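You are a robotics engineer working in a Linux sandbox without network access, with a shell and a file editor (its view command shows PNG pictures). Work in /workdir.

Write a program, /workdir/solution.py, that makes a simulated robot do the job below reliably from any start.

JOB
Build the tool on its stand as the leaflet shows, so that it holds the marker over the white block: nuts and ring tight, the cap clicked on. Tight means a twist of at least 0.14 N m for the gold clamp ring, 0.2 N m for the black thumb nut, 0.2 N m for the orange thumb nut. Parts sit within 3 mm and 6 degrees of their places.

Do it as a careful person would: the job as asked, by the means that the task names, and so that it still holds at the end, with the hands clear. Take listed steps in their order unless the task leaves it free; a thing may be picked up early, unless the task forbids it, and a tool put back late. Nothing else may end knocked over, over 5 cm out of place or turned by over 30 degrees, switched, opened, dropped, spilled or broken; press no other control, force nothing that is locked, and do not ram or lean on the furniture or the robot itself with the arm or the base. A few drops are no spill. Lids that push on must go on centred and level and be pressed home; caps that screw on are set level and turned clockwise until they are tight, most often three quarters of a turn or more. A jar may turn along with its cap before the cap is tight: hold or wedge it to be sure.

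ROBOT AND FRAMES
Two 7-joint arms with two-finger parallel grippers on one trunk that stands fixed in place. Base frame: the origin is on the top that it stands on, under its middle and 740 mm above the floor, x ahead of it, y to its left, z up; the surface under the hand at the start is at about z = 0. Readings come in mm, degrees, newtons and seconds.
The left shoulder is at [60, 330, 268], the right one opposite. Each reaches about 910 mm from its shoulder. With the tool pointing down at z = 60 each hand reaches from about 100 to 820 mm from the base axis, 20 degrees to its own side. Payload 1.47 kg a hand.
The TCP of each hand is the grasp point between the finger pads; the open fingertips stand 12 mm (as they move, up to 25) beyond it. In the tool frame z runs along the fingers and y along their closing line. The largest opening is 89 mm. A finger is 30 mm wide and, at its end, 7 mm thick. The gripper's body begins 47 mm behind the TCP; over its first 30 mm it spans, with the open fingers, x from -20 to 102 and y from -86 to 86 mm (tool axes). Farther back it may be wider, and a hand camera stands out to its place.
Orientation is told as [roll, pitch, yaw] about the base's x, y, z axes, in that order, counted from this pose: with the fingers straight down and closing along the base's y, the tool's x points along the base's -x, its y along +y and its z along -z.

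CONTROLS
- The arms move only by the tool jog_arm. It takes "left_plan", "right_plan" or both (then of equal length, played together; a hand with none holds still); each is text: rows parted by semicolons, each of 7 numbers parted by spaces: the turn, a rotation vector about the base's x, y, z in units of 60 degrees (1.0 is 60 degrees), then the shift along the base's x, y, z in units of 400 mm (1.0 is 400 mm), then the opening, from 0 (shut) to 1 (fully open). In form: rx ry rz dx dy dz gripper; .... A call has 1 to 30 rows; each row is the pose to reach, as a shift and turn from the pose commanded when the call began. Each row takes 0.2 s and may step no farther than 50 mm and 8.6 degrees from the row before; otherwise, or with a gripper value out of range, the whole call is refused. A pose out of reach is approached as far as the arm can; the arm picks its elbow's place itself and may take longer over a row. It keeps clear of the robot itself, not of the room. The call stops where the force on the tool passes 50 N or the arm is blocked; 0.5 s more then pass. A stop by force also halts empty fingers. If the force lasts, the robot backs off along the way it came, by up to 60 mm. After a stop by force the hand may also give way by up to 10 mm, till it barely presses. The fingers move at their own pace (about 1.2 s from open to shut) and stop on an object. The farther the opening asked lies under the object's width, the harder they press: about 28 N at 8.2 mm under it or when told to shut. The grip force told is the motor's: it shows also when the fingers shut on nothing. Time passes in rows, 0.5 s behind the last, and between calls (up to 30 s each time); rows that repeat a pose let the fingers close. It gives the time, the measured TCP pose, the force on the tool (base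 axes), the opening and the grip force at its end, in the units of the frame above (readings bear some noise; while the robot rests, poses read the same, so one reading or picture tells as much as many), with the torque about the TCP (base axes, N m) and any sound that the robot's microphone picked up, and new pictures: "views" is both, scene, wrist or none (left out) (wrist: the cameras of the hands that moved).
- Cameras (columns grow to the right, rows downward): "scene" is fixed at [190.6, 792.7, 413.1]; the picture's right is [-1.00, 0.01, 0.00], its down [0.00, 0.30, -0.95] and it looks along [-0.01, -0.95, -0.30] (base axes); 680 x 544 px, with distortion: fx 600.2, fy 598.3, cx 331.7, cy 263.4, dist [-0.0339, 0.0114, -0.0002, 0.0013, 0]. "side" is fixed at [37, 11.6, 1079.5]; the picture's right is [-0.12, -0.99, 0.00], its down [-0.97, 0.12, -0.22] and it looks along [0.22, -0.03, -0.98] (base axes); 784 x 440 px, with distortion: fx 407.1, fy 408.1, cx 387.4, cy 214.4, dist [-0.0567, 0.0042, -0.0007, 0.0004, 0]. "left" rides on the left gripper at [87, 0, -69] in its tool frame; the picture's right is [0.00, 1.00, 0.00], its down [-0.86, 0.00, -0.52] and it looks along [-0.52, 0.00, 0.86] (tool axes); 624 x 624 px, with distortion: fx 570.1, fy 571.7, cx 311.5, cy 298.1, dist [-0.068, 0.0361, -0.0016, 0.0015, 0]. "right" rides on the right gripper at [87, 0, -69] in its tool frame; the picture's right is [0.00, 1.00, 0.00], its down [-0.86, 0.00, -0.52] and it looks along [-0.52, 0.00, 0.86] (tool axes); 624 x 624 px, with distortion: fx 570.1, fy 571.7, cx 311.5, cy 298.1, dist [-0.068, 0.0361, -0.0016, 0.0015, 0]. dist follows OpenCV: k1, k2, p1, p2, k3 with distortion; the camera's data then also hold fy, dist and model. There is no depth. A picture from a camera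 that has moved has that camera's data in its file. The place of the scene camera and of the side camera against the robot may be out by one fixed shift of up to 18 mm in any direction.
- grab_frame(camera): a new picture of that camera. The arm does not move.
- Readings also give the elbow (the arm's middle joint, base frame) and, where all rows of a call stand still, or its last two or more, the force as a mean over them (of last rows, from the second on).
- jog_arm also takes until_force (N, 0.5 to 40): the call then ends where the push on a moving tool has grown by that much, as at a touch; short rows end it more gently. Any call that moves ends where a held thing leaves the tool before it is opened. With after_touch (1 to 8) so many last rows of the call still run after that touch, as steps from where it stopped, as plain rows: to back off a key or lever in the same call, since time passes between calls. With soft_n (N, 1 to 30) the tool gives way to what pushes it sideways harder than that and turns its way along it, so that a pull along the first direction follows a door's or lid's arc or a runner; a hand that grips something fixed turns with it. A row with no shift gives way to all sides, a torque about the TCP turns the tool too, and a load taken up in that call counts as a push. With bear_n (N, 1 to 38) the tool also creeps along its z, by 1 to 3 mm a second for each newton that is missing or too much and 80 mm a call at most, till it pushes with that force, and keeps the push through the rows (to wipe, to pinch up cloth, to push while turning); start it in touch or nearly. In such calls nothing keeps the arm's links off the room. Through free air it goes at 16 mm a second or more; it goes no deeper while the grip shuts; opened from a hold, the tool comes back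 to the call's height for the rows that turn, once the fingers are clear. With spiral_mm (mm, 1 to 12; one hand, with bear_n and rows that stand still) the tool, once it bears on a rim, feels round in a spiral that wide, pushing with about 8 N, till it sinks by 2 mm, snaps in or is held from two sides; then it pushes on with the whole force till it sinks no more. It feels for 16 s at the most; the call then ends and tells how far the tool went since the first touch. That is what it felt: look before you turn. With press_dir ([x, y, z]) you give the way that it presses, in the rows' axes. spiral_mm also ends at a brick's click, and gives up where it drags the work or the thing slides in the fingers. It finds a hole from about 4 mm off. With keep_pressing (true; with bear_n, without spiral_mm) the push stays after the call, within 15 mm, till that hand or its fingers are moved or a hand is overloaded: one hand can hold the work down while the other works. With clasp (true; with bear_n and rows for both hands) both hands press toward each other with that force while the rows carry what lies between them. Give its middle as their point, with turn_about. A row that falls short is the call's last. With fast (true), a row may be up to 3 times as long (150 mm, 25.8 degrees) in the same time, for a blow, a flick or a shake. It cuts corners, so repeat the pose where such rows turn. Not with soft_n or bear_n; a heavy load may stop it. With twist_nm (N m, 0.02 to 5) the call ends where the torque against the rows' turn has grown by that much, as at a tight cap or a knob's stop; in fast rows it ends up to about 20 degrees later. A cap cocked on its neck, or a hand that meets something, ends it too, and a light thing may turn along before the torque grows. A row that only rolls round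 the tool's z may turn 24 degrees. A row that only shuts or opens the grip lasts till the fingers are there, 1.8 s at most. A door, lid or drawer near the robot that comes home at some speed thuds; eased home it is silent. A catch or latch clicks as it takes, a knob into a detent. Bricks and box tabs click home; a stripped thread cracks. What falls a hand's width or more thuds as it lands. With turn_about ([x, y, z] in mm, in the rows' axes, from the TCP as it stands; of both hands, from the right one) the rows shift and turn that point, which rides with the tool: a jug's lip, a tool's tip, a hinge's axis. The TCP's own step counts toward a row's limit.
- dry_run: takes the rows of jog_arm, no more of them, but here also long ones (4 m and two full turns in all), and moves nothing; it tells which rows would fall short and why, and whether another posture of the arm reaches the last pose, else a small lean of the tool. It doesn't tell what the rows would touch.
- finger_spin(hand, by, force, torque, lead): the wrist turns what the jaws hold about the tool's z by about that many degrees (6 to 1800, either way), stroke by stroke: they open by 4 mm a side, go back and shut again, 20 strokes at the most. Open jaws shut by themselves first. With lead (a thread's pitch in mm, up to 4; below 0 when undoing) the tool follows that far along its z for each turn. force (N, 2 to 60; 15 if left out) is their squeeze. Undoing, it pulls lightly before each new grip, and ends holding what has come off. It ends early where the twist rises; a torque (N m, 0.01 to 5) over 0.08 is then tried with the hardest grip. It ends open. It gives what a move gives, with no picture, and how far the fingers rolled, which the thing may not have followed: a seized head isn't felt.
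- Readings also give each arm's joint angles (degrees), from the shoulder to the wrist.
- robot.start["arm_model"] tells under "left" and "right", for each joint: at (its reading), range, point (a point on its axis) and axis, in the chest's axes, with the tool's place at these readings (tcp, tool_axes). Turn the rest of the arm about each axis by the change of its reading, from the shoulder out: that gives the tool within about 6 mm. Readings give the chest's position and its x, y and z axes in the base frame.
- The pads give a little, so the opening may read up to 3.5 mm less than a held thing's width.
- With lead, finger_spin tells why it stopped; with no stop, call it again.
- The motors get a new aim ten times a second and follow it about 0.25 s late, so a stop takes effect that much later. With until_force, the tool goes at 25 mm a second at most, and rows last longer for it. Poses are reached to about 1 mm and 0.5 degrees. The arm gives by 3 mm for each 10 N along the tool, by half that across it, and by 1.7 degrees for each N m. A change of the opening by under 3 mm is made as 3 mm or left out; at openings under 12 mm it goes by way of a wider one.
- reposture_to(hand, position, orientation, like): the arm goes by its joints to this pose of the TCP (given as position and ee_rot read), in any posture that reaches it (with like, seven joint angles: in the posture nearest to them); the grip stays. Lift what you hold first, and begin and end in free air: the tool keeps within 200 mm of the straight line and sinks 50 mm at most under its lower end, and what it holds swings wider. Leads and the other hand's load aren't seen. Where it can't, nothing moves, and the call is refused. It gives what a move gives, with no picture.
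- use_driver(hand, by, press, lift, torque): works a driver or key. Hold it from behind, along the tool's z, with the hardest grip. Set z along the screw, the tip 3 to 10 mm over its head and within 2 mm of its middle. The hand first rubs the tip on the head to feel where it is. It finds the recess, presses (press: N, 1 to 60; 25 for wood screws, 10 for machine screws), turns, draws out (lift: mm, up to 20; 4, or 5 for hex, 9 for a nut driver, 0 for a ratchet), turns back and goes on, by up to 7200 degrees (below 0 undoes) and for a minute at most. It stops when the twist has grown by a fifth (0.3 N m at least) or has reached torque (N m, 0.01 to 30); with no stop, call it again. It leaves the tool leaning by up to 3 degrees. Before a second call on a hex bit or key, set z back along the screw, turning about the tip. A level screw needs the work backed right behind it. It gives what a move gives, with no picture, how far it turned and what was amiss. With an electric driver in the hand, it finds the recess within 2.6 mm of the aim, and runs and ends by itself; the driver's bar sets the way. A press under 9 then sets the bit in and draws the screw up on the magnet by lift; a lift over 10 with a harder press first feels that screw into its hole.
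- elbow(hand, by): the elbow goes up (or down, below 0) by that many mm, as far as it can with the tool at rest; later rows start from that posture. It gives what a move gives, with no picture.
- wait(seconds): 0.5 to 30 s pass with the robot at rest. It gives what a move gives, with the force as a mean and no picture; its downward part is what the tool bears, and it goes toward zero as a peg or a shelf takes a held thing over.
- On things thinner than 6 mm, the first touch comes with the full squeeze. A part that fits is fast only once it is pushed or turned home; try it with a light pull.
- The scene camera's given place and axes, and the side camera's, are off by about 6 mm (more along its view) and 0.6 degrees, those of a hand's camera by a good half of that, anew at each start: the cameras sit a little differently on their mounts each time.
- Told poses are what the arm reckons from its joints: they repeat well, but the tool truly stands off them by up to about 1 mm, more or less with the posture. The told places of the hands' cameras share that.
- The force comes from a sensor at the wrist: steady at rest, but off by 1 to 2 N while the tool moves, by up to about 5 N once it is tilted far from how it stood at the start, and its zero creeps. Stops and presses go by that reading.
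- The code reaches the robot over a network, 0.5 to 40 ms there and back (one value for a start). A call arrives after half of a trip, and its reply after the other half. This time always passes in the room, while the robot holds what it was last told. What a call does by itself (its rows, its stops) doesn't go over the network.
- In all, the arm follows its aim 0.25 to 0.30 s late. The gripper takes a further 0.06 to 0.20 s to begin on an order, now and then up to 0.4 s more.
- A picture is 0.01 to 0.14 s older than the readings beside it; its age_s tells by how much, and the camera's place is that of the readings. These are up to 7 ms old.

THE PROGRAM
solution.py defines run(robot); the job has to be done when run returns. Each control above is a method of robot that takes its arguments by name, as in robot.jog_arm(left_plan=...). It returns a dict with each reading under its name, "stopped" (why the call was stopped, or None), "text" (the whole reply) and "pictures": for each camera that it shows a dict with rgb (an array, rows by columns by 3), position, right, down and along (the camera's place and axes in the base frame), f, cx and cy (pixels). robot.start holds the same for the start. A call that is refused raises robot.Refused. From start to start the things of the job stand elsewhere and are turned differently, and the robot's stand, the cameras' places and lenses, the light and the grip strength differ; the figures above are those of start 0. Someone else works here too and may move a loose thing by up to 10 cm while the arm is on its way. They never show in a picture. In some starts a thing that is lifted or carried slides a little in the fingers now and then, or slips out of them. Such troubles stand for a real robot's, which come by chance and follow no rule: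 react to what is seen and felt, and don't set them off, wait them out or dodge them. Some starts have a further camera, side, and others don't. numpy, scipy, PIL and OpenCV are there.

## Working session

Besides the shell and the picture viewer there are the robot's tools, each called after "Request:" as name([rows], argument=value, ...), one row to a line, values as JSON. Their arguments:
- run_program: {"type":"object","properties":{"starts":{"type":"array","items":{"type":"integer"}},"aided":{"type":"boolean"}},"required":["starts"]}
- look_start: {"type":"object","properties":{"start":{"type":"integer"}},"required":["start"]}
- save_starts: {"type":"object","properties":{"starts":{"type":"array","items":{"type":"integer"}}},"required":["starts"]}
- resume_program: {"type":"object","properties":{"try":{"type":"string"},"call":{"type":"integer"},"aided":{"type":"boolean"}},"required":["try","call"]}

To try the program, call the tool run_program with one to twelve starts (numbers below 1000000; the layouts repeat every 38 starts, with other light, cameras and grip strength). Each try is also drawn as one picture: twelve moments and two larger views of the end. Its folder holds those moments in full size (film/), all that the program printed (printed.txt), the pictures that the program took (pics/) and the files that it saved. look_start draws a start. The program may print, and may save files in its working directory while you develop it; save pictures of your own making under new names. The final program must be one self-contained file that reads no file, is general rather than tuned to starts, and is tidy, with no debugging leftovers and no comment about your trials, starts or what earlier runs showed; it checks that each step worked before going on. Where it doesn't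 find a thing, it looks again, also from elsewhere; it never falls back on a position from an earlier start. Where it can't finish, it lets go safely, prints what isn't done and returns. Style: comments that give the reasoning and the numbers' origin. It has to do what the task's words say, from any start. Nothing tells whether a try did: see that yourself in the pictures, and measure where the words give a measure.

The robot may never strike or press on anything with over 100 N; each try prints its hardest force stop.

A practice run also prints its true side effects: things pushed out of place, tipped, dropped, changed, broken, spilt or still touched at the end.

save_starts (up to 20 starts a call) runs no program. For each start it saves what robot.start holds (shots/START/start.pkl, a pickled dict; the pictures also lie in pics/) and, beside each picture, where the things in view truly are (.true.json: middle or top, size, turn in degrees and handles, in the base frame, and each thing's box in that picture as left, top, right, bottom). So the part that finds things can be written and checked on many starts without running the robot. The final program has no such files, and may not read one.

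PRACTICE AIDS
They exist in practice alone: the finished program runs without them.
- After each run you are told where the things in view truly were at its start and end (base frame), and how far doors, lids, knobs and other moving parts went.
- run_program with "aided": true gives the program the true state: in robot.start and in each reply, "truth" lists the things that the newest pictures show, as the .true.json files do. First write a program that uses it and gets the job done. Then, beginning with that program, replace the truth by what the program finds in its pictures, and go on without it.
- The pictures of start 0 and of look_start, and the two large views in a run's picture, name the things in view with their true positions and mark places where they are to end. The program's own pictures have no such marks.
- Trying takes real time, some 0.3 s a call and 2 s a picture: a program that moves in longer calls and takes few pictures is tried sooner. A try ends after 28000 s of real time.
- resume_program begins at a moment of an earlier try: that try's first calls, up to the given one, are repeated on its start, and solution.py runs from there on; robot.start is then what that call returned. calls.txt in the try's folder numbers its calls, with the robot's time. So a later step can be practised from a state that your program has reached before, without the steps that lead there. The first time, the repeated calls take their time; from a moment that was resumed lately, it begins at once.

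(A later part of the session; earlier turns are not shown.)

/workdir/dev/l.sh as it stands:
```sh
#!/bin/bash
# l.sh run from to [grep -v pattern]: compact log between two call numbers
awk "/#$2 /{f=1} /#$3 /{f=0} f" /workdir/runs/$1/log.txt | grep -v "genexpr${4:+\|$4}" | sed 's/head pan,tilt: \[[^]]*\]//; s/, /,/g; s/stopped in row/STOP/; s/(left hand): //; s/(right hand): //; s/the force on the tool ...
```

Request:
run_program(starts=[48,91,80,82,49,50,51,52,54,55,56,57])

```text
start 48: the program ran to its end; ended at 1319 s after 673 calls; force stops 0; side effects: none; picture: runs/046_start48/film.png
truly, at the start (base frame, mm): block mount middle [149.0, -474.0, 17.0], turned 52.0 degrees; white sample block middle [337.0, -728.0, 21.0], turned -67.0 degrees; profile post middle [258.0, -51.0, 38.0], turned -83.0 degrees; profile post middle [441.0, -215.0, 38.0], turned 174.0 degrees; tool body middle [268.0, 102.0, 54.0], turned -1.0 degrees; guide rod middle [425.0, -413.0, 52.0], turned -90.0 degrees; coil spring middle [426.0, -487.0, 37.0], turned -90.0 degrees; guide rod middle [425.0, -453.0, 52.0], turned -90.0 degrees; coil spring middle [426.0, -522.0, 37.0], turned -90.0 degrees; marker carriage middle [418.0, -294.0, 18.0], turned -76.0 degrees; green spring plate middle [587.0, -559.0, 6.0], turned 74.0 degrees; tracing marker middle [425.0, -597.0, 84.0], turned -90.0 degrees; black thumb nut middle [107.0, 14.0, 8.0], turned -14.0 degrees; black thumb nut middle [411.0, -11.0, 8.0], turned -3.0 degrees; orange thumb nut middle [96.0, -120.0, 8.0], turned -167.0 degrees; gold clamp ring middle [292.0, -463.0, 8.0], turned 19.0 degrees
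truly, at the end (base frame, mm): block mount middle [290.0, -350.0, 29.0], turned -90.0 degrees; white sample block middle [291.0, -350.0, 57.0], turned -90.0 degrees; profile post middle [289.0, -205.0, 49.0], turned 90.0 degrees; profile post middle [289.0, -151.0, 49.0], turned -180.0 degrees; tool body middle [290.0, -234.0, 141.0], turned -90.0 degrees; guide rod middle [276.0, -312.0, 138.0], turned 75.0 degrees; coil spring middle [276.0, -311.0, 158.0], turned 89.0 degrees; guide rod middle [304.0, -312.0, 138.0], turned 166.0 degrees; coil spring middle [304.0, -312.0, 158.0], turned 121.0 degrees; marker carriage middle [290.0, -337.0, 129.0], turned -90.0 degrees; green spring plate middle [290.0, -302.0, 182.0], turned -90.0 degrees; tracing marker middle [290.0, -361.0, 143.0], turned 74.0 degrees; black thumb nut middle [290.0, -205.0, 108.0], turned 160.0 degrees; black thumb nut middle [290.0, -150.0, 108.0], turned 17.0 degrees; orange thumb nut middle [290.0, -292.0, 195.0], turned 174.0 degrees; gold clamp ring middle [290.0, -361.0, 149.0], turned -129.0 degrees
#671 built

start 91: the program ran to its end; ended at 1522 s after 783 calls; force stops 0; side effects: none; picture: runs/046_start91/film.png
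truly, at the start (base frame, mm): block mount middle [376.0, -197.0, 17.0], turned -22.0 degrees; white sample block middle [279.0, -592.0, 21.0], turned -176.0 degrees; profile post middle [399.0, 267.0, 38.0], turned -104.0 degrees; profile post middle [188.0, 340.0, 38.0], turned 112.0 degrees; tool body middle [193.0, 70.0, 54.0], turned -177.0 degrees; guide rod middle [358.0, -325.0, 52.0], turned -107.0 degrees; coil spring middle [338.0, -396.0, 37.0], turned -107.0 degrees; guide rod middle [346.0, -363.0, 52.0], turned -107.0 degrees; coil spring middle [328.0, -429.0, 37.0], turned -107.0 degrees; marker carriage middle [213.0, -397.0, 18.0], turned -86.0 degrees; green spring plate middle [0.0, -218.0, 6.0], turned -158.0 degrees; tracing marker middle [305.0, -501.0, 84.0], turned -107.0 degrees; black thumb nut middle [20.0, 206.0, 8.0], turned 31.0 degrees; black thumb nut middle [353.0, 116.0, 8.0], turned -2.0 degrees; orange thumb nut middle [182.0, 162.0, 8.0], turned -62.0 degrees; gold clamp ring middle [498.0, -361.0, 8.0], turned 126.0 degrees
truly, at the end (base frame, mm): block mount middle [240.0, -200.0, 29.0], turned -90.0 degrees; white sample block middle [240.0, -200.0, 57.0], turned -90.0 degrees; profile post middle [239.0, 0.0, 49.0], turned -179.0 degrees; profile post middle [241.0, -56.0, 49.0], turned 90.0 degrees; tool body middle [241.0, -85.0, 141.0], turned -90.0 degrees; guide rod middle [227.0, -163.0, 138.0], turned 45.0 degrees; guide rod middle [254.0, -163.0, 138.0], turned -105.0 degrees; coil spring middle [255.0, -162.0, 158.0], turned 122.0 degrees; marker carriage middle [240.0, -188.0, 129.0], turned -91.0 degrees; green spring plate middle [241.0, -153.0, 182.0], turned -90.0 degrees; tracing marker middle [240.0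, -212.0, 143.0], turned -180.0 degrees; black thumb nut middle [240.0, -55.0, 108.0], turned 8.0 degrees; black thumb nut middle [240.0, 0.0, 108.0], turned -41.0 degrees; orange thumb nut middle [241.0, -142.0, 195.0], turned 89.0 degrees; red pen cap middle [240.0, -213.0, 206.0], turned -91.0 degrees
#72 the block is not where it was
#81 found block [221.9 -586.0 -0.0 y-178.9 t0.0]
#781 built

start 80: the program ran to its end; ended at 1583 s after 814 calls; force stops 0; side effects: none; picture: runs/046_start80/film.png
truly, at the start (base frame, mm): block mount middle [457.0, -79.0, 17.0], turned -80.0 degrees; white sample block middle [12.0, 130.0, 21.0], turned -155.0 degrees; profile post middle [364.0, 527.0, 38.0], turned -29.0 degrees; profile post middle [332.0, 384.0, 38.0], turned -144.0 degrees; tool body middle [237.0, 490.0, 54.0], turned 98.0 degrees; guide rod middle [348.0, 77.0, 52.0], turned -89.0 degrees; coil spring middle [351.0, 3.0, 37.0], turned -89.0 degrees; guide rod middle [349.0, 37.0, 52.0], turned -89.0 degrees; coil spring middle [352.0, -32.0, 37.0], turned -89.0 degrees; marker carriage middle [202.0, -102.0, 18.0], turned -161.0 degrees; green spring plate middle [349.0, -257.0, 6.0], turned 178.0 degrees; tracing marker middle [353.0, -107.0, 84.0], turned -89.0 degrees; black thumb nut middle [110.0, 167.0, 8.0], turned -144.0 degrees; black thumb nut middle [357.0, 456.0, 8.0], turned 94.0 degrees; orange thumb nut middle [358.0, 163.0, 8.0], turned 162.0 degrees; gold clamp ring middle [245.0, -216.0, 8.0], turned -6.0 degrees
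truly, at the end (base frame, mm): block mount middle [240.0, 100.0, 29.0], turned 90.0 degrees; white sample block middle [241.0, 101.0, 57.0], turned -90.0 degrees; profile post middle [240.0, 245.0, 49.0], turned 0.0 degrees; profile post middle [240.0, 300.0, 49.0], turned 0.0 degrees; tool body middle [240.0, 216.0, 141.0], turned -90.0 degrees; guide rod middle [226.0, 137.0, 138.0], turned 105.0 degrees; coil spring middle [226.0, 138.0, 158.0], turned 87.0 degrees; guide rod middle [254.0, 137.0, 138.0], turned 105.0 degrees; coil spring middle [254.0, 138.0, 158.0], turned 124.0 degrees; marker carriage middle [240.0, 112.0, 129.0], turned -90.0 degrees; green spring plate middle [241.0, 148.0, 182.0], turned -90.0 degrees; tracing marker middle [240.0, 89.0, 143.0], turned -29.0 degrees; black thumb nut middle [240.0, 245.0, 108.0], turned 39.0 degrees; black thumb nut middle [240.0, 300.0, 108.0], turned -64.0 degrees; orange thumb nut middle [240.0, 158.0, 195.0], turned 2.0 degrees; gold clamp ring middle [240.0, 89.0, 149.0], turned 140.0 degrees
#49 the mount is not where it was
#64 found mount [499.6 -152.6 0.0 y101.3 t0.0]
#812 built

start 82: the program ran to its end; ended at 1474 s after 760 calls; force stops 0; side effects: none; picture: runs/046_start82/film.png
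truly, at the start (base frame, mm): block mount middle [436.0, 120.0, 17.0], turned -40.0 degrees; white sample block middle [264.0, -120.0, 21.0], turned -123.0 degrees; profile post middle [410.0, 366.0, 38.0], turned -13.0 degrees; profile post middle [316.0, 372.0, 38.0], turned 72.0 degrees; tool body middle [212.0, 468.0, 54.0], turned 173.0 degrees; guide rod middle [414.0, -39.0, 52.0], turned -83.0 degrees; coil spring middle [424.0, -113.0, 37.0], turned -83.0 degrees; guide rod middle [419.0, -79.0, 52.0], turned -83.0 degrees; coil spring middle [429.0, -147.0, 37.0], turned -83.0 degrees; marker carriage middle [53.0, -117.0, 18.0], turned 114.0 degrees; green spring plate middle [143.0, -8.0, 6.0], turned -157.0 degrees; tracing marker middle [438.0, -222.0, 84.0], turned -83.0 degrees; black thumb nut middle [295.0, 540.0, 8.0], turned 177.0 degrees; black thumb nut middle [454.0, 199.0, 8.0], turned 63.0 degrees; orange thumb nut middle [401.0, 241.0, 8.0], turned -135.0 degrees; gold clamp ring middle [396.0, -332.0, 8.0], turned -163.0 degrees
truly, at the end (base frame, mm): block mount middle [290.0, 50.0, 29.0], turned -90.0 degrees; white sample block middle [290.0, 50.0, 57.0], turned -90.0 degrees; profile post middle [290.0, 250.0, 49.0], turned -90.0 degrees; profile post middle [290.0, 195.0, 49.0], turned 90.0 degrees; tool body middle [290.0, 166.0, 141.0], turned -90.0 degrees; guide rod middle [304.0, 87.0, 138.0], turned 105.0 degrees; coil spring middle [276.0, 88.0, 158.0], turned 68.0 degrees; guide rod middle [276.0, 87.0, 138.0], turned -106.0 degrees; coil spring middle [304.0, 87.0, 158.0], turned 117.0 degrees; marker carriage middle [289.0, 62.0, 129.0], turned -92.0 degrees; green spring plate middle [290.0, 97.0, 182.0], turned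 -90.0 degrees; tracing marker middle [289.0, 38.0, 143.0], turned -55.0 degrees; black thumb nut middle [290.0, 250.0, 108.0], turned 127.0 degrees; black thumb nut middle [290.0, 195.0, 108.0], turned -153.0 degrees; orange thumb nut middle [290.0, 108.0, 195.0], turned -33.0 degrees; gold clamp ring middle [289.0, 38.0, 149.0], turned -130.0 degrees
#396 the rod slipped out of the fingers
#403 found rod [431.1 143.3 3.0 y-124.5 t90.0]
#445 the right arm fell short
#454 the right arm fell short
#487 the carriage slipped out of the fingers
#496 found carriage [245.6 -192.9 -0.0 y-29.0 t0.0]
#758 built

start 49: the program ran to its end; ended at 1432 s after 743 calls; force stops 0; side effects: none; picture: runs/046_start49/film.png
truly, at the start (base frame, mm): block mount middle [273.0, -198.0, 17.0], turned 26.0 degrees; white sample block middle [224.0, -428.0, 21.0], turned -89.0 degrees; profile post middle [416.0, 195.0, 38.0], turned -139.0 degrees; profile post middle [357.0, 449.0, 38.0], turned -66.0 degrees; tool body middle [201.0, 288.0, 54.0], turned -115.0 degrees; guide rod middle [421.0, -181.0, 52.0], turned -105.0 degrees; coil spring middle [403.0, -253.0, 37.0], turned -105.0 degrees; guide rod middle [410.0, -220.0, 52.0], turned -105.0 degrees; coil spring middle [394.0, -286.0, 37.0], turned -105.0 degrees; marker carriage middle [305.0, -519.0, 18.0], turned -94.0 degrees; green spring plate middle [516.0, -333.0, 6.0], turned 61.0 degrees; tracing marker middle [374.0, -359.0, 84.0], turned -105.0 degrees; black thumb nut middle [476.0, 223.0, 8.0], turned -172.0 degrees; black thumb nut middle [369.0, 356.0, 8.0], turned 29.0 degrees; orange thumb nut middle [409.0, 53.0, 8.0], turned 151.0 degrees; gold clamp ring middle [296.0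, -340.0, 8.0], turned -47.0 degrees
truly, at the end (base frame, mm): block mount middle [290.0, -100.0, 29.0], turned 90.0 degrees; white sample block middle [290.0, -100.0, 57.0], turned -90.0 degrees; profile post middle [290.0, 45.0, 49.0], turned 0.0 degrees; profile post middle [291.0, 101.0, 49.0], turned 91.0 degrees; tool body middle [290.0, 15.0, 141.0], turned -90.0 degrees; guide rod middle [304.0, -63.0, 138.0], turned -105.0 degrees; coil spring middle [275.0, -62.0, 158.0], turned 94.0 degrees; guide rod middle [276.0, -63.0, 138.0], turned -106.0 degrees; coil spring middle [303.0, -63.0, 158.0], turned 119.0 degrees; marker carriage middle [289.0, -88.0, 129.0], turned -91.0 degrees; green spring plate middle [290.0, -53.0, 182.0], turned -90.0 degrees; tracing marker middle [288.0, -112.0, 143.0], turned -167.0 degrees; black thumb nut middle [290.0, 45.0, 108.0], turned 112.0 degrees; black thumb nut middle [290.0, 100.0, 108.0], turned 157.0 degrees; orange thumb nut middle [290.0, -42.0, 195.0], turned -136.0 degrees; gold clamp ring middle [288.0, -112.0, 149.0], turned 125.0 degrees
#741 built

start 50: the program ran to its end; ended at 1555 s after 883 calls; force stops 0; side effects: none; picture: runs/046_start50/film.png
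truly, at the start (base frame, mm): block mount middle [70.0, -169.0, 17.0], turned -22.0 degrees; white sample block middle [176.0, -328.0, 21.0], turned -94.0 degrees; profile post middle [437.0, 285.0, 38.0], turned -77.0 degrees; profile post middle [253.0, 409.0, 38.0], turned 95.0 degrees; tool body middle [226.0, 278.0, 54.0], turned 176.0 degrees; guide rod middle [418.0, -126.0, 52.0], turned -90.0 degrees; coil spring middle [420.0, -200.0, 37.0], turned -90.0 degrees; guide rod middle [418.0, -166.0, 52.0], turned -90.0 degrees; coil spring middle [420.0, -235.0, 37.0], turned -90.0 degrees; marker carriage middle [546.0, -183.0, 18.0], turned -104.0 degrees; green spring plate middle [431.0, -39.0, 6.0], turned 141.0 degrees; tracing marker middle [420.0, -310.0, 84.0], turned -90.0 degrees; black thumb nut middle [147.0, 202.0, 8.0], turned 81.0 degrees; black thumb nut middle [403.0, 50.0, 8.0], turned 4.0 degrees; orange thumb nut middle [410.0, 383.0, 8.0], turned 127.0 degrees; gold clamp ring middle [287.0, -265.0, 8.0], turned -136.0 degrees
truly, at the end (base frame, mm): block mount middle [290.0, -50.0, 29.0], turned 90.0 degrees; white sample block middle [290.0, -50.0, 57.0], turned -90.0 degrees; profile post middle [289.0, 150.0, 49.0], turned 90.0 degrees; profile post middle [290.0, 95.0, 49.0], turned -180.0 degrees; tool body middle [290.0, 66.0, 141.0], turned -90.0 degrees; guide rod middle [304.0, -13.0, 138.0], turned 135.0 degrees; coil spring middle [276.0, -12.0, 158.0], turned 74.0 degrees; guide rod middle [276.0, -13.0, 138.0], turned -75.0 degrees; coil spring middle [304.0, -13.0, 158.0], turned 121.0 degrees; marker carriage middle [290.0, -38.0, 129.0], turned -90.0 degrees; green spring plate middle [291.0, -3.0, 182.0],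 turned -90.0 degrees; tracing marker middle [290.0, -61.0, 143.0], turned -33.0 degrees; black thumb nut middle [290.0, 95.0, 108.0], turned 43.0 degrees; black thumb nut middle [290.0, 150.0, 108.0], turned 24.0 degrees; orange thumb nut middle [290.0, 8.0, 195.0], turned 117.0 degrees; gold clamp ring middle [290.0, -61.0, 149.0], turned -5.0 degrees
#19 reposture_to was refused: it found no way there; nothing moved; trying a higher way
#759 the marker slipped out of the fingers
#768 found marker [419.0 -311.6 23.0 y-88.6 t0.0]
#881 built

start 51: the program ran to its end; ended at 1635 s after 878 calls; force stops 0; side effects: none; picture: runs/046_start51/film.png
truly, at the start (base frame, mm): block mount middle [153.0, -89.0, 17.0], turned 11.0 degrees; white sample block middle [298.0, -47.0, 21.0], turned -136.0 degrees; profile post middle [387.0, 290.0, 38.0], turned 98.0 degrees; profile post middle [415.0, 423.0, 38.0], turned -52.0 degrees; tool body middle [215.0, 529.0, 54.0], turned -88.0 degrees; guide rod middle [411.0, 108.0, 52.0], turned -93.0 degrees; coil spring middle [409.0, 34.0, 37.0], turned -93.0 degrees; guide rod middle [409.0, 68.0, 52.0], turned -93.0 degrees; coil spring middle [407.0, 0.0, 37.0], turned -93.0 degrees; marker carriage middle [117.0, 204.0, 18.0], turned -154.0 degrees; green spring plate middle [124.0, -210.0, 6.0], turned -151.0 degrees; tracing marker middle [403.0, -75.0, 84.0], turned -93.0 degrees; black thumb nut middle [296.0, 574.0, 8.0], turned 115.0 degrees; black thumb nut middle [367.0, 432.0, 8.0], turned 0.0 degrees; orange thumb nut middle [434.0, 208.0, 8.0], turned 47.0 degrees; gold clamp ring middle [511.0, -92.0, 8.0], turned -11.0 degrees
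truly, at the end (base frame, mm): block mount middle [290.0, 150.0, 29.0], turned -90.0 degrees; white sample block middle [290.0, 150.0, 57.0], turned -91.0 degrees; profile post middle [290.0, 351.0, 49.0], turned -90.0 degrees; profile post middle [290.0, 295.0, 49.0], turned 89.0 degrees; tool body middle [290.0, 266.0, 141.0], turned -90.0 degrees; guide rod middle [275.0, 187.0, 138.0], turned -165.0 degrees; coil spring middle [276.0, 188.0, 158.0], turned 91.0 degrees; guide rod middle [303.0, 187.0, 138.0], turned -164.0 degrees; coil spring middle [304.0, 187.0, 158.0], turned 121.0 degrees; marker carriage middle [290.0, 162.0, 129.0], turned -91.0 degrees; green spring plate middle [290.0, 197.0, 182.0], turned -90.0 degrees; tracing marker middle [289.0, 139.0, 143.0], turned -4.0 degrees; black thumb nut middle [290.0, 295.0, 108.0], turned -64.0 degrees; black thumb nut middle [290.0, 350.0, 108.0], turned -119.0 degrees; orange thumb nut middle [290.0, 208.0, 195.0], turned -36.0 degrees; gold clamp ring middle [289.0, 139.0, 149.0], turned -159.0 degrees
#41 the mount slipped out of the fingers
#55 found mount [149.7 -140.0 0.0 y172.2 t0.0]
#122 the post slipped out of the fingers
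#129 found post [373.2 301.3 0.0 y-113.3 t0.0]
#156 the post slipped out of the fingers
#165 found post [413.3 422.1 0.0 y38.9 t0.0]
#491 the rod slipped out of the fingers
#500 found rod [215.9 106.6 15.0 y-9.8 t90.0]
#535 reposture_to was refused: it found no way there; nothing moved; trying a higher way
#876 built

start 52: the program ran to its end; ended at 1532 s after 840 calls; force stops 0; side effects: none; picture: runs/046_start52/film.png
truly, at the start (base frame, mm): block mount middle [152.0, 5.0, 17.0], turned 80.0 degrees; white sample block middle [253.0, -234.0, 21.0], turned -114.0 degrees; profile post middle [162.0, 137.0, 38.0], turned -144.0 degrees; profile post middle [404.0, 344.0, 38.0], turned -34.0 degrees; tool body middle [413.0, 179.0, 54.0], turned 77.0 degrees; guide rod middle [365.0, -166.0, 52.0], turned -78.0 degrees; coil spring middle [382.0, -238.0, 37.0], turned -78.0 degrees; guide rod middle [374.0, -205.0, 52.0], turned -78.0 degrees; coil spring middle [390.0, -272.0, 37.0], turned -78.0 degrees; marker carriage middle [160.0, -129.0, 18.0], turned 157.0 degrees; green spring plate middle [610.0, -171.0, 6.0], turned -125.0 degrees; tracing marker middle [405.0, -346.0, 84.0], turned -78.0 degrees; black thumb nut middle [133.0, 74.0, 8.0], turned 93.0 degrees; black thumb nut middle [212.0, 89.0, 8.0], turned -5.0 degrees; orange thumb nut middle [145.0, 259.0, 8.0], turned -86.0 degrees; gold clamp ring middle [265.0, -386.0, 8.0], turned 22.0 degrees
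truly, at the end (base frame, mm): block mount middle [290.0, -50.0, 29.0], turned -90.0 degrees; white sample block middle [290.0, -50.0, 57.0], turned -91.0 degrees; profile post middle [289.0, 95.0, 49.0], turned 180.0 degrees; profile post middle [290.0, 150.0, 49.0], turned -90.0 degrees; tool body middle [290.0, 65.0, 141.0], turned -90.0 degrees; guide rod middle [276.0, -13.0, 138.0], turned 105.0 degrees; coil spring middle [276.0, -13.0, 158.0], turned 91.0 degrees; guide rod middle [304.0, -13.0, 138.0], turned 15.0 degrees; coil spring middle [304.0, -13.0, 158.0], turned 120.0 degrees; marker carriage middle [290.0, -38.0, 129.0], turned -89.0 degrees; green spring plate middle [290.0, -3.0, 182.0], turned -90.0 degrees; tracing marker middle [291.0, -62.0, 143.0], turned -121.0 degrees; black thumb nut middle [290.0, 150.0, 108.0], turned -92.0 degrees; black thumb nut middle [290.0, 95.0, 108.0], turned -122.0 degrees; orange thumb nut middle [290.0, 8.0, 195.0], turned 125.0 degrees; gold clamp ring middle [291.0, -62.0, 149.0], turned 147.0 degrees
#19 reposture_to was refused: it found no way there; nothing moved; trying a higher way
#838 built

start 54: the program ran to its end; ended at 1512 s after 788 calls; force stops 0; side effects: none; picture: runs/046_start54/film.png
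truly, at the start (base frame, mm): block mount middle [153.0, -189.0, 17.0], turned 89.0 degrees; white sample block middle [133.0, -529.0, 21.0], turned -77.0 degrees; profile post middle [413.0, 291.0, 38.0], turned 62.0 degrees; profile post middle [387.0, 130.0, 38.0], turned 72.0 degrees; tool body middle [130.0, 67.0, 54.0], turned -94.0 degrees; guide rod middle [430.0, -187.0, 52.0], turned -85.0 degrees; coil spring middle [437.0, -261.0, 37.0], turned -85.0 degrees; guide rod middle [433.0, -227.0, 52.0], turned -85.0 degrees; coil spring middle [440.0, -296.0, 37.0], turned -85.0 degrees; marker carriage middle [269.0, -300.0, 18.0], turned 79.0 degrees; green spring plate middle [178.0, -332.0, 6.0], turned 90.0 degrees; tracing marker middle [446.0, -371.0, 84.0], turned -85.0 degrees; black thumb nut middle [264.0, 177.0, 8.0], turned 4.0 degrees; black thumb nut middle [370.0, -64.0, 8.0], turned 36.0 degrees; orange thumb nut middle [316.0, 296.0, 8.0], turned -130.0 degrees; gold clamp ring middle [462.0, -511.0, 8.0], turned -161.0 degrees
truly, at the end (base frame, mm): block mount middle [290.0, -150.0, 29.0], turned -90.0 degrees; white sample block middle [291.0, -150.0, 57.0], turned -90.0 degrees; profile post middle [291.0, -5.0, 49.0], turned 90.0 degrees; profile post middle [290.0, 50.0, 49.0], turned 180.0 degrees; tool body middle [291.0, -34.0, 141.0], turned -90.0 degrees; guide rod middle [305.0, -113.0, 138.0], turned -15.0 degrees; coil spring middle [277.0, -112.0, 158.0], turned 87.0 degrees; guide rod middle [277.0, -113.0, 138.0], turned -106.0 degrees; coil spring middle [305.0, -113.0, 158.0], turned 124.0 degrees; marker carriage middle [291.0, -138.0, 129.0], turned -91.0 degrees; green spring plate middle [291.0, -103.0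, 182.0], turned -90.0 degrees; tracing marker middle [290.0, -162.0, 143.0], turned 29.0 degrees; black thumb nut middle [290.0, 50.0, 108.0], turned -170.0 degrees; black thumb nut middle [290.0, -5.0, 108.0], turned 111.0 degrees; orange thumb nut middle [291.0, -92.0, 195.0], turned -60.0 degrees; gold clamp ring middle [290.0, -162.0, 149.0], turned 138.0 degrees
#156 the post does not go in
#170 found post [412.4 297.6 0.0 y60.8 t0.0]
#786 built

start 55: the program ran to its end; ended at 1666 s after 844 calls; force stops 0; side effects: none; picture: runs/046_start55/film.png
truly, at the start (base frame, mm): block mount middle [292.0, -181.0, 17.0], turned -114.0 degrees; white sample block middle [164.0, 45.0, 21.0], turned 23.0 degrees; profile post middle [375.0, 295.0, 38.0], turned -175.0 degrees; profile post middle [456.0, 414.0, 38.0], turned -170.0 degrees; tool body middle [273.0, 329.0, 54.0], turned -121.0 degrees; guide rod middle [397.0, -130.0, 52.0], turned -92.0 degrees; coil spring middle [396.0, -204.0, 37.0], turned -92.0 degrees; guide rod middle [395.0, -170.0, 52.0], turned -92.0 degrees; coil spring middle [395.0, -239.0, 37.0], turned -92.0 degrees; marker carriage middle [438.0, 76.0, 18.0], turned 7.0 degrees; green spring plate middle [211.0, -444.0, 6.0], turned 16.0 degrees; tracing marker middle [392.0, -314.0, 84.0], turned -92.0 degrees; black thumb nut middle [380.0, 402.0, 8.0], turned 118.0 degrees; black thumb nut middle [410.0, -9.0, 8.0], turned -98.0 degrees; orange thumb nut middle [363.0, 495.0, 8.0], turned 92.0 degrees; gold clamp ring middle [145.0, -226.0, 8.0], turned 39.0 degrees
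truly, at the end (base frame, mm): block mount middle [290.0, -50.0, 29.0], turned -90.0 degrees; white sample block middle [290.0, -50.0, 57.0], turned -90.0 degrees; profile post middle [290.0, 150.0, 49.0], turned -90.0 degrees; profile post middle [290.0, 95.0, 49.0], turned 90.0 degrees; tool body middle [290.0, 66.0, 141.0], turned -90.0 degrees; guide rod middle [305.0, -12.0, 138.0], turned -75.0 degrees; coil spring middle [277.0, -12.0, 158.0], turned 89.0 degrees; guide rod middle [277.0, -12.0, 138.0], turned -105.0 degrees; coil spring middle [305.0, -12.0, 158.0], turned 121.0 degrees; marker carriage middle [291.0, -38.0, 129.0], turned -90.0 degrees; green spring plate middle [291.0, -3.0, 182.0], turned -90.0 degrees; tracing marker middle [291.0, -61.0, 143.0], turned 36.0 degrees; black thumb nut middle [290.0, 95.0, 108.0], turned -54.0 degrees; black thumb nut middle [290.0, 150.0, 108.0], turned 155.0 degrees; orange thumb nut middle [290.0, 8.0, 195.0], turned -55.0 degrees; gold clamp ring middle [291.0, -61.0, 149.0], turned -9.0 degrees
#422 the carriage slipped out of the fingers
#435 found carriage [464.4 28.2 20.9 y-26.4 t89.8]
#461 found carriage [535.8 -235.6 19.2 y120.0 t90.0]
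#494 found carriage [360.7 337.5 0.0 y153.2 t0.0]
#572 the plate slipped out of the fingers
#581 found plate [495.5 -180.5 0.0 y56.3 t0.0]
#807 the cap does not go in
#841 built

start 56: the program ran to its end; ended at 1392 s after 704 calls; force stops 0; side effects: none; picture: runs/046_start56/film.png
truly, at the start (base frame, mm): block mount middle [291.0, -374.0, 17.0], turned -121.0 degrees; white sample block middle [92.0, -138.0, 21.0], turned 131.0 degrees; profile post middle [398.0, 133.0, 38.0], turned -70.0 degrees; profile post middle [456.0, 158.0, 38.0], turned -178.0 degrees; tool body middle [225.0, 422.0, 54.0], turned 59.0 degrees; guide rod middle [432.0, -167.0, 52.0], turned -93.0 degrees; coil spring middle [430.0, -241.0, 37.0], turned -93.0 degrees; guide rod middle [430.0, -207.0, 52.0], turned -93.0 degrees; coil spring middle [428.0, -276.0, 37.0], turned -93.0 degrees; marker carriage middle [327.0, -202.0, 18.0], turned -49.0 degrees; green spring plate middle [180.0, -33.0, 6.0], turned -1.0 degrees; tracing marker middle [424.0, -351.0, 84.0], turned -93.0 degrees; black thumb nut middle [433.0, 79.0, 8.0], turned 5.0 degrees; black thumb nut middle [453.0, 237.0, 8.0], turned -120.0 degrees; orange thumb nut middle [415.0, -38.0, 8.0], turned 96.0 degrees; gold clamp ring middle [540.0, -259.0, 8.0], turned -171.0 degrees
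truly, at the end (base frame, mm): block mount middle [290.0, -50.0, 29.0], turned 90.0 degrees; white sample block middle [290.0, -49.0, 57.0], turned -90.0 degrees; profile post middle [291.0, 96.0, 49.0], turned -180.0 degrees; profile post middle [290.0, 151.0, 49.0], turned 90.0 degrees; tool body middle [290.0, 65.0, 141.0], turned -90.0 degrees; guide rod middle [304.0, -13.0, 138.0], turned -165.0 degrees; coil spring middle [276.0, -12.0, 158.0], turned 107.0 degrees; guide rod middle [276.0, -13.0, 138.0], turned -136.0 degrees; coil spring middle [304.0, -13.0, 158.0], turned 123.0 degrees; marker carriage middle [290.0, -38.0, 129.0], turned -91.0 degrees; green spring plate middle [290.0, -3.0, 182.0], turned -90.0 degrees; tracing marker middle [290.0, -62.0, 143.0], turned -131.0 degrees; black thumb nut middle [290.0, 95.0, 108.0], turned -70.0 degrees; black thumb nut middle [290.0, 150.0, 108.0], turned 13.0 degrees; orange thumb nut middle [290.0, 8.0, 195.0], turned -132.0 degrees; gold clamp ring middle [290.0, -62.0, 149.0], turned 45.0 degrees
#124 the body slipped out of the fingers
#131 found body [231.0 421.4 0.0 y62.9 t0.0]
#141 the body slipped out of the fingers
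#150 found body [231.1 426.6 0.0 y65.3 t0.0]
#702 built

start 57: the program ran to its end; ended at 1482 s after 786 calls; force stops 0; side effects: none; picture: runs/046_start57/film.png
truly, at the start (base frame, mm): block mount middle [216.0, -302.0, 17.0], turned -98.0 degrees; white sample block middle [350.0, -547.0, 21.0], turned -1.0 degrees; profile post middle [327.0, 264.0, 38.0], turned 150.0 degrees; profile post middle [299.0, 165.0, 38.0], turned 170.0 degrees; tool body middle [115.0, 41.0, 54.0], turned -83.0 degrees; guide rod middle [357.0, -261.0, 52.0], turned -83.0 degrees; coil spring middle [367.0, -334.0, 37.0], turned -83.0 degrees; guide rod middle [361.0, -301.0, 52.0], turned -83.0 degrees; coil spring middle [371.0, -369.0, 37.0], turned -83.0 degrees; marker carriage middle [151.0, -175.0, 18.0], turned -147.0 degrees; green spring plate middle [445.0, -146.0, 6.0], turned 25.0 degrees; tracing marker middle [380.0, -443.0, 84.0], turned -83.0 degrees; black thumb nut middle [413.0, 249.0, 8.0], turned -30.0 degrees; black thumb nut middle [238.0, 315.0, 8.0], turned 152.0 degrees; orange thumb nut middle [126.0, 239.0, 8.0], turned -81.0 degrees; gold clamp ring middle [528.0, -266.0, 8.0], turned -7.0 degrees
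truly, at the end (base frame, mm): block mount middle [290.0, -150.0, 29.0], turned 90.0 degrees; white sample block middle [291.0, -150.0, 57.0], turned -90.0 degrees; profile post middle [290.0, -5.0, 49.0], turned 0.0 degrees; profile post middle [291.0, 50.0, 49.0], turned 0.0 degrees; tool body middle [290.0, -35.0, 141.0], turned -90.0 degrees; guide rod middle [276.0, -113.0, 138.0], turned 105.0 degrees; coil spring middle [276.0, -113.0, 158.0], turned 89.0 degrees; guide rod middle [304.0, -113.0, 138.0], turned 165.0 degrees; coil spring middle [304.0, -113.0, 158.0], turned 120.0 degrees; marker carriage middle [290.0, -138.0, 129.0], turned -90.0 degrees; green spring plate middle [291.0, -103.0, 182.0], turned -90.0 degrees; tracing marker middle [290.0, -162.0, 143.0], turned 150.0 degrees; black thumb nut middle [290.0, 50.0, 108.0], turned -146.0 degrees; black thumb nut middle [290.0, -5.0, 108.0], turned 45.0 degrees; orange thumb nut middle [290.0, -92.0, 195.0], turned -17.0 degrees; gold clamp ring middle [290.0, -161.0, 149.0], turned 63.0 degrees
#784 built
```

```bash
cd /workdir; Q=1 W=190 dev/l.sh 046_start54 100 172 "look\|measure_work" | awk 'NR<=30 || NR>=75' | head -70
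```

```text
  #100 t227/586 jog r 15 {'until_force': 6} [290.8,-149.4,70.3] [-0.2,0.0,90.2] F [-0.3,-0.5,0.7] w 54.0 27.2 q 34,-17,4,164,2,32,126 head pan,tilt: [-20.3,63.1] STOP 15 force
  #101 t228/587 jog r 2  [290.8,-149.4,70.2] [-0.1,0.0,90.2] F [0.2,-0.5,0.3] w 62.4 0.0 q 34,-17,4,164,2,32,126 head pan,tilt: [-20.3,63.1]
  #102 t229/588 jog r 4  [289.8,-150.1,139.8] [-0.1,-0.1,90.2] F [-0.2,-0.1,0.1] w 62.4 0.0 q 34,-29,4,159,3,49,126 head pan,tilt: [-20.3,63.1]
 > check block
    fit sits block sup 0.78 d [ 0.17  0.41 -0.98] [-1.25 -0.12  0.62]
STEP 2 post at call 103
  PLAN post cost 0.1 (0.6s) right pick 0.0 pitch 0 graze False open 41 thing [387.7 129.7 0.0 y71.8 t0.0] spot None
  #104 t232/591 jog r 2  [289.9,-150.0,139.7] [-0.1,0.0,90.2] F [0.0,-0.2,-0.1] w 40.4 0.0 q 34,-29,4,159,3,49,126 head pan,tilt: [-20.3,63.1]
  #105 t234/593 rep r 1  [387.6,130.5,187.8] [0.0,0.0,161.9] F [0.5,-0.4,0.3] w 40.4 0.1 q 54,20,1,98,-0,62,73 head pan,tilt: [-20.3,63.1]
    fit relocate post sup 0.84 d [0.16 0.36 0.  ] [0.   0.   0.29]
  #107 t235/595 jog r 4  [388.2,129.9,104.2] [0.1,-0.1,162.2] F [-0.1,-0.3,-0.4] w 40.4 0.0 q 53,26,1,103,-1,51,73 head pan,tilt: [-20.3,63.1]
    fit relocate post sup 0.88 d [0.   0.22 0.  ] [ 0.   -0.    0.08]
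  #109 t236/597 jog r 2  [388.2,130.0,104.7] [0.0,0.0,162.2] F [-0.2,-0.3,-0.4] w 40.4 0.1 q 53,26,1,103,-1,51,73 head pan,tilt: [-20.3,63.1]
  #110 t238/598 jog r 8 {'until_force': 8} [387.5,130.7,72.6] [0.0,0.0,162.2] F [-0.1,-0.3,0.5] w 40.4 0.2 q 53,29,1,105,-1,47,73 head pan,tilt: [-20.3,63.1]
  #111 t240/599 jog r 2  [387.5,130.6,72.5] [0.0,0.0,162.2] F [-0.2,-0.2,0.5] w 24.8 28.2 q 53,29,1,105,-1,46,73 head pan,tilt: [-20.3,63.1]
    fit take post sup 0.89 d [-0.23  0.07  0.  ] [0.   0.   0.12]
    fit take post sup 0.89 d [-0.14 -0.03 -0.03] [ 0.09 -0.22  0.12]
  #113 t242/603 jog r 6  [387.6,130.3,187.8] [0.0,0.0,162.2] F [0.4,-0.3,-0.5] w 24.8 28.0 q 53,20,2,98,-1,62,73 head pan,tilt: [-20.3,63.1]
 > install post
  #114 t245/606 rep r 1  [290.2,50.1,219.8] [0.0,-0.1,-90.0] F [0.4,-0.3,-0.6] w 24.8 27.7 q 52,-4,7,123,0,61,-32 head pan,tilt: [-20.3,63.1]
    fit measure_hold post sup 0.85 d [ 0.17 -0.02 -0.02] [0.02 0.18 0.05]
 > lower post
  #116 t246/609 jog r 2  [290.5,49.7,189.7] [0.0,-0.1,-90.1] F [0.0,-0.5,-0.1] w 24.8 27.8 q 52,-2,7,126,0,56,-31 head pan,tilt: [-20.3,63.1]
  #117 t253/616 jog r 18 {'until_force': 6} [290.4,50.2,84.6] [0.0,-0.1,-90.1] F [0.0,-1.0,0.9] w 24.8 28.3 q 58,8,1,133,-0,39,-31 head pan,tilt: [-20.3,63.1] STOP 18 force
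  #118 t254/617 jog r 2  [290.4,50.2,84.6] [0.0,-0.1,-90.1] F [0.0,-0.8,0.3] w 32.5 0.1 q 58,8,1,133,-0,39,-31 head pan,tilt: [-20.3,63.1]
  #119 t256/619 jog r 8  [290.2,49.9,239.6] [0.0,-0.1,-90.1] F [0.4,-0.7,0.1] w 32.5 0.1 q 56,-5,2,121,0,64,-31 head pan,tilt: [-20.3,63.1]
 > check post
    fit sits post sup 0.83 d [-0.11  0.16  0.46] [-0.66  0.07 -0.13]
STEP 3 post at call 120
  PLAN post cost 0.1 (0.3s) left pick 0.0 pitch 0 graze False open 41 thing [412.8 291.0 0.0 y62.3 t0.0] spot None
    fit measure_hold post sup 0.14 d [-0.51  0.42 -0.  ] [-0.24  0.03  0.79]
  #160 t304/675 jog l 3  [412.7,291.1,119.1] [-0.1,0.1,61.9] F [0.3,-0.3,0.0] w 25.2 28.3 q 7,-12,-1,150,-0,42,-112 head pan,tilt: [-20.3,63.1]
  #161 t306/677 jog l 10 {'until_force': 6} [413.0,291.3,95.2] [-0.1,0.1,61.9] F [-0.7,0.3,1.6] w 25.2 28.3 q 7,-9,-1,151,0,38,-112 head pan,tilt: [-20.3,63.1] STOP 8 force
  #162 t308/678 jog l 2  [412.9,291.3,95.1] [-0.1,0.1,61.9] F [-0.4,0.1,0.8] w 41.2 0.2 q 7,-9,-1,151,0,38,-112 head pan,tilt: [-20.3,63.1]
  #163 t309/680 jog l 5  [412.7,291.1,188.8] [-0.1,0.1,61.9] F [-0.1,-0.2,0.1] w 41.2 0.0 q 7,-20,-1,144,-0,56,-112 head pan,tilt: [-20.3,63.1]
 > find post
  #164 t312/682 jog l 2  [412.9,291.1,188.6] [-0.1,0.1,61.9] F [0.1,-0.1,0.1] w 88.8 0.0 q 7,-20,-1,144,-0,56,-112 head pan,tilt: [-20.3,63.1]
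  #165 t315/685 rep l 1  [481.7,330.8,214.8] [0.2,-0.1,-150.2] F [0.2,-0.5,0.1] w 88.8 0.0 q -5,-8,5,128,1,60,29 head pan,tilt: [-20.3,63.1]
  #167 t319/689 rep l 1  [344.9,252.3,214.4] [-0.1,0.1,30.1] F [0.0,-0.3,0.4] w 88.8 0.1 q 17,-34,-2,150,-1,64,-134 head pan,tilt: [-20.3,63.1]
  #169 t325/693 rep l 1  [373.8,359.4,214.4] [-0.1,-0.3,-59.9] F [0.3,-0.1,0.3] w 88.8 0.0 q -7,-30,1,147,1,63,114 head pan,tilt: [-20.3,63.1]
    leads [(0.28,[413.0,291.0,45.0],3),(0.1,[438.0,316.0,45.0],3)]
    best_pose post [412.99 291.37  45.  ] 0.57 [412.2 296.7 -0.8 y60.5 t0.6]
    polish settle post 0.54 [412.3 297.1 0.0 y60.5 t0.0] -> [412.4 297.6 0.0 y60.8 t0.0]
  FOUND post [412.4 297.6 0.0 y60.8 t0.0] middle [412.37 297.55  37.5 ] 
  PLAN post cost 0.1 (0.5s) left pick 0.0 pitch 0 graze False open 41 thing [412.4 297.6 0.0 y60.8 t0.0] spot None
  #171 t332/708 jog l 2  [373.8,359.4,214.3] [-0.1,-0.3,-60.0] F [0.3,-0.1,0.2] w 40.8 0.1 q -7,-30,1,147,1,63,114 head pan,tilt: [-20.3,63.1]
```

```bash
cd /workdir && W=230 dev/l.sh 046_start82 403 470 "look\|fit \|polish" | head -80
```

```text
    leads [(0.22,[422.0,132.0,5.0],3),(0.2,[312.0,37.0,5.0],2),(0.2,[387.0,82.0,5.0],3),(0.15,[317.0,72.0,16.0],3),(0.15,[312.0,187.0,28.0],2),(0.13,[407.0,227.0,5.0],2)]
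    best_pose rod [311.76  36.58   5.  ] 0.31 [314.1 -5.3 -2.4 y72.2 t75.0]
    best_pose rod [386.76  81.58   5.  ] 0.66 [428.7 145.6 -3.5 y-80.7 t88.7]
  FOUND rod [431.1 143.3 3.0 y-124.5 t90.0] middle [404.19 104.11   3.  ] 
  PLAN rod cost 2.9 (1.8s) left pick 0.0 pitch 90 graze True open 22 thing [431.1 143.3 3.0 y-124.5 t90.0] spot None
  #404 t796/1216 rep r 1  [420.1,-459.5,349.1] [-0.2,0.2,127.3] F [0.0,-0.5,0.5] w 88.3 0.1
  #405 t798/1218 rep r 1  [83.2,-599.1,460.3] [0.0,0.3,165.2] F [-0.1,-0.5,0.7] w 88.3 0.1
  #406 t800/1219 jog l 2  [83.2,598.5,460.2] [-0.1,0.0,-165.0] F [-0.7,0.4,-0.6] w 22.1 0.2
  #407 t802/1221 rep l 1  [405.5,494.7,309.6] [-0.2,0.0,125.0] F [-0.8,0.3,-0.5] w 22.1 0.1
  #408 t804/1223 rep l 1  [403.0,104.5,141.1] [0.2,-0.1,55.2] F [-0.6,0.1,-0.5] w 22.1 0.1
  #410 t807/1225 jog l 4  [402.6,105.3,37.4] [0.1,0.0,55.4] F [-0.8,0.1,-0.6] w 22.1 0.2
  #412 t808/1227 jog l 2  [402.4,105.4,37.2] [0.1,0.0,56.0] F [-0.7,0.3,-0.5] w 22.1 0.0
  #413 t809/1228 jog l 3 {'until_force': 8} [402.1,105.3,28.8] [0.1,0.0,56.0] F [-0.8,0.2,-0.4] w 22.1 0.0
  #414 t811/1229 jog l 10 {'until_force': 3} [402.3,105.3,25.6] [0.1,0.0,56.0] F [-0.8,0.3,0.1] w 22.1 0.0 STOP 8 force
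  #415 t812/1230 jog l 2  [402.2,105.2,26.4] [0.1,0.0,56.0] F [-0.7,0.3,-0.4] w 22.1 0.0
  #416 t814/1231 jog l 2  [402.2,105.2,26.3] [0.1,0.0,56.0] F [-0.7,0.2,-0.3] w 5.5 27.3
  #417 t815/1233 jog l 6  [402.2,105.6,141.1] [0.1,0.0,56.0] F [-0.7,0.1,-0.7] w 5.5 27.1
 > install rod
  #418 t818/1237 jog l 4  [402.6,106.2,251.1] [0.1,0.0,56.1] F [-0.8,0.2,-0.8] w 5.5 26.9
  #419 t821/1240 rep l 1  [374.6,121.7,218.3] [-33.9,-33.9,-168.6] F [0.3,1.1,-1.7] w 5.5 27.1
  #420 t824/1242 rep l 1  [320.5,71.8,251.4] [-90.6,89.7,-135.8] F [-0.3,0.8,-2.9] w 5.5 27.6
  #421 t826/1244 jog l 3  [320.0,71.9,198.2] [-88.2,89.6,-133.4] F [-0.5,0.7,-2.5] w 5.5 27.1
 > lower rod
  #423 t827/1248 jog l 2  [319.9,71.6,168.4] [-101.1,89.7,-146.3] F [-0.4,0.8,-2.8] w 5.5 27.0
  #424 t830/1252 jog l 16 {'until_force': 6} [320.2,70.8,139.9] [-89.3,89.8,-134.5] F [0.0,0.0,-2.8] w 5.5 26.9 STOP 14 force
  #425 t832/1253 jog l 2  [319.6,72.1,140.6] [-86.1,89.8,-131.4] F [-0.4,0.8,-2.5] w 13.9 0.1
  #426 t834/1255 jog l 5  [319.8,71.8,219.2] [-77.8,89.8,-123.0] F [-0.5,0.8,-2.6] w 13.9 0.1
 > press_home rod
  #427 t835/1256 jog l 2  [319.8,71.8,219.1] [-85.5,89.8,-130.8] F [-0.4,0.9,-2.6] w 0.0 22.8
  #428 t836/1258 jog l 3  [362.0,115.4,219.8] [-81.6,89.8,-126.8] F [-0.6,1.0,-2.5] w 0.0 22.8
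  #429 t838/1259 rep l 1  [352.3,126.0,234.2] [-41.1,22.3,-111.9] F [0.2,0.9,-1.4] w 0.0 22.3
  #430 t840/1260 rep l 1  [303.5,87.7,270.0] [0.2,0.0,-150.2] F [-0.6,0.1,-0.6] w 0.0 23.1
  #432 t843/1264 jog l 10 {'until_force': 5} [304.0,87.1,221.2] [0.1,0.0,-150.1] F [-0.7,0.1,-0.4] w 0.0 23.1
  #433 t846/1267 jog l 18 {'until_force': 4} [304.6,86.8,210.2] [0.2,0.0,-150.1] F [-0.8,0.2,0.3] w 0.0 23.0 STOP 16 force
  #434 t849/1270 jog l 8 {'bear_n': 8} [305.5,86.4,210.0] [0.6,0.1,-150.1] F [-0.9,0.1,8.0] w 0.0 21.5
  #435 t850/1272 jog l 4  [303.8,87.3,268.9] [0.2,0.0,-150.1] F [-0.8,0.3,-0.6] w 0.0 22.9
STEP 9 carriage at call 435
  PLAN carriage cost 6.6 (0.7s) right pick 5.9 pitch 0 graze False open 64 thing [53.7 -117.0 -0.0 y113.8 t0.0] spot None
  #436 t853/1275 rep l 1  [363.1,439.3,368.7] [-0.2,0.1,-157.7] F [-0.6,0.0,-0.6] w 0.0 22.1
  #437 t855/1277 rep l 1  [82.9,598.7,460.1] [-0.1,0.2,-164.7] F [-0.9,0.1,-0.6] w 0.0 22.7
  #438 t857/1278 jog r 2  [83.2,-598.7,460.1] [0.0,0.1,164.9] F [0.2,-0.3,0.8] w 63.6 0.0
  #439 t859/1280 rep r 1  [257.5,-236.1,339.1] [-3.1,-1.4,152.1] F [-0.2,-0.2,0.5] w 63.6 0.1
  #440 t862/1282 rep r 1  [62.5,-136.6,156.2] [-0.2,-0.1,113.9] F [0.4,-0.2,0.4] w 63.6 0.1
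  #442 t865/1285 jog r 4  [62.5,-135.6,62.6] [0.1,0.4,113.9] F [0.3,0.1,0.1] w 63.6 0.1
  #444 t866/1286 jog r 2  [62.5,-135.5,62.7] [0.1,0.4,113.9] F [0.3,0.1,0.1] w 63.6 0.0 right hand out of reach,approached as far as the arm can: row 1 (row 1: joint 4,7 at its end (1 is at the shoulder); short by 3.0 mm and 1.0 d
  #445 t867/1288 jog r 6 {'until_force': 8} [63.2,-133.2,49.3] [0.1,0.4,113.9] F [0.2,-0.4,0.7] w 63.6 0.2 right hand out of reach,approached as far as the arm can: row 5 (row 5: joint 4,7 at its end (1 is at the shoulder); short 
PRINT the right arm fell short
 > recover
  #446 t868/1289 jog r 2  [63.1,-133.2,49.4] [0.1,0.4,113.9] F [0.2,-0.4,0.7] w 63.6 0.1
  #447 t870/1290 jog r 6  [63.0,-133.6,155.8] [0.3,0.4,114.3] F [0.3,-0.2,0.5] w 63.6 0.1
  PLAN carriage cost 15.6 (0.9s) right pick 15.0 pitch 0 graze False open 64 thing [54.4 -117.6 -0.0 y114.0 t0.0] spot None
  #448 t872/1293 rep r 1  [61.2,-156.1,190.7] [-0.1,-2.0,113.5] F [0.3,-0.4,0.4] w 63.6 0.0
  #449 t874/1294 rep r 1  [63.4,-136.4,155.6] [-0.1,0.2,113.9] F [0.8,0.0,0.5] w 63.6 0.1
  #451 t877/1297 jog r 4  [62.0,-135.5,62.4] [0.1,0.4,113.9] F [0.0,0.2,0.6] w 63.6 0.1
  #453 t878/1299 jog r 2  [63.0,-135.9,62.3] [0.1,0.3,113.9] F [-0.1,0.1,0.6] w 63.6 0.0
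  #454 t879/1300 jog r 6 {'until_force': 8} [63.5,-134.9,59.4] [0.1,0.4,113.9] F [0.3,-0.4,0.6] w 63.6 0.0 right hand out of reach,approached as far as the arm can: row 2 (row 2: joint 4,7 at its end (1 is at the shoulder); short 
PRINT the right arm fell short
 > recover
  #455 t880/1300 jog r 2  [63.5,-135.0,59.4] [0.0,0.3,113.9] F [0.2,-0.4,0.5] w 63.6 0.0
  #456 t881/1301 jog r 5  [63.4,-135.3,155.7] [0.0,0.3,113.9] F [0.6,-0.1,0.6] w 63.6 0.1
  PLAN carriage cost 18.0 (1.6s) right pick 12.4 pitch 45 graze False open 82 thing [54.1 -117.6 -0.0 y114.0 t0.0] spot [260.1 -164.5 0.0 y-30.0 t0.0]
  #457 t884/1305 jog r 2  [63.4,-135.3,155.6] [0.1,0.3,113.9] F [0.6,-0.1,0.4] w 81.6 0.1
  #458 t886/1306 rep r 1  [-24.7,-152.4,134.9] [0.3,45.2,-155.8] F [0.3,0.1,0.5] w 81.6 0.0
  #459 t886/1307 jog r 2  [-24.5,-152.2,111.6] [0.2,45.0,-156.2] F [0.3,0.5,0.2] w 81.6 0.2
  #461 t888/1309 jog r 4  [28.5,-128.4,54.7] [0.3,45.1,-155.8] F [-0.3,0.5,0.8] w 81.6 0.0
  #463 t889/1311 jog r 2  [28.5,-128.4,54.7] [0.2,45.0,-155.8] F [-0.3,0.5,0.8] w 81.6 0.1
  #464 t892/1312 jog r 9 {'until_force': 8} [49.9,-118.5,30.5] [0.3,45.0,-155.8] F [0.2,0.4,0.3] w 81.6 0.1
  #465 t893/1314 jog r 2  [50.0,-118.6,30.6] [0.2,45.0,-155.7] F [0.2,0.2,0.7] w 72.7 27.2
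  #467 t895/1317 jog r 6  [-24.2,-152.0,112.2] [0.2,45.0,-155.7] F [-0.1,0.3,-0.9] w 72.7 27.2
 > set_down
  #468 t899/1322 jog r 11  [-23.7,-151.6,505.2] [0.2,45.0,-155.7] F [-0.1,0.1,-0.9] w 72.7 27.7
  #469 t900/1324 rep r 1  [302.7,-150.7,504.9] [-0.1,44.9,60.2] F [-0.1,-0.7,-0.9] w 72.7 27.0
```

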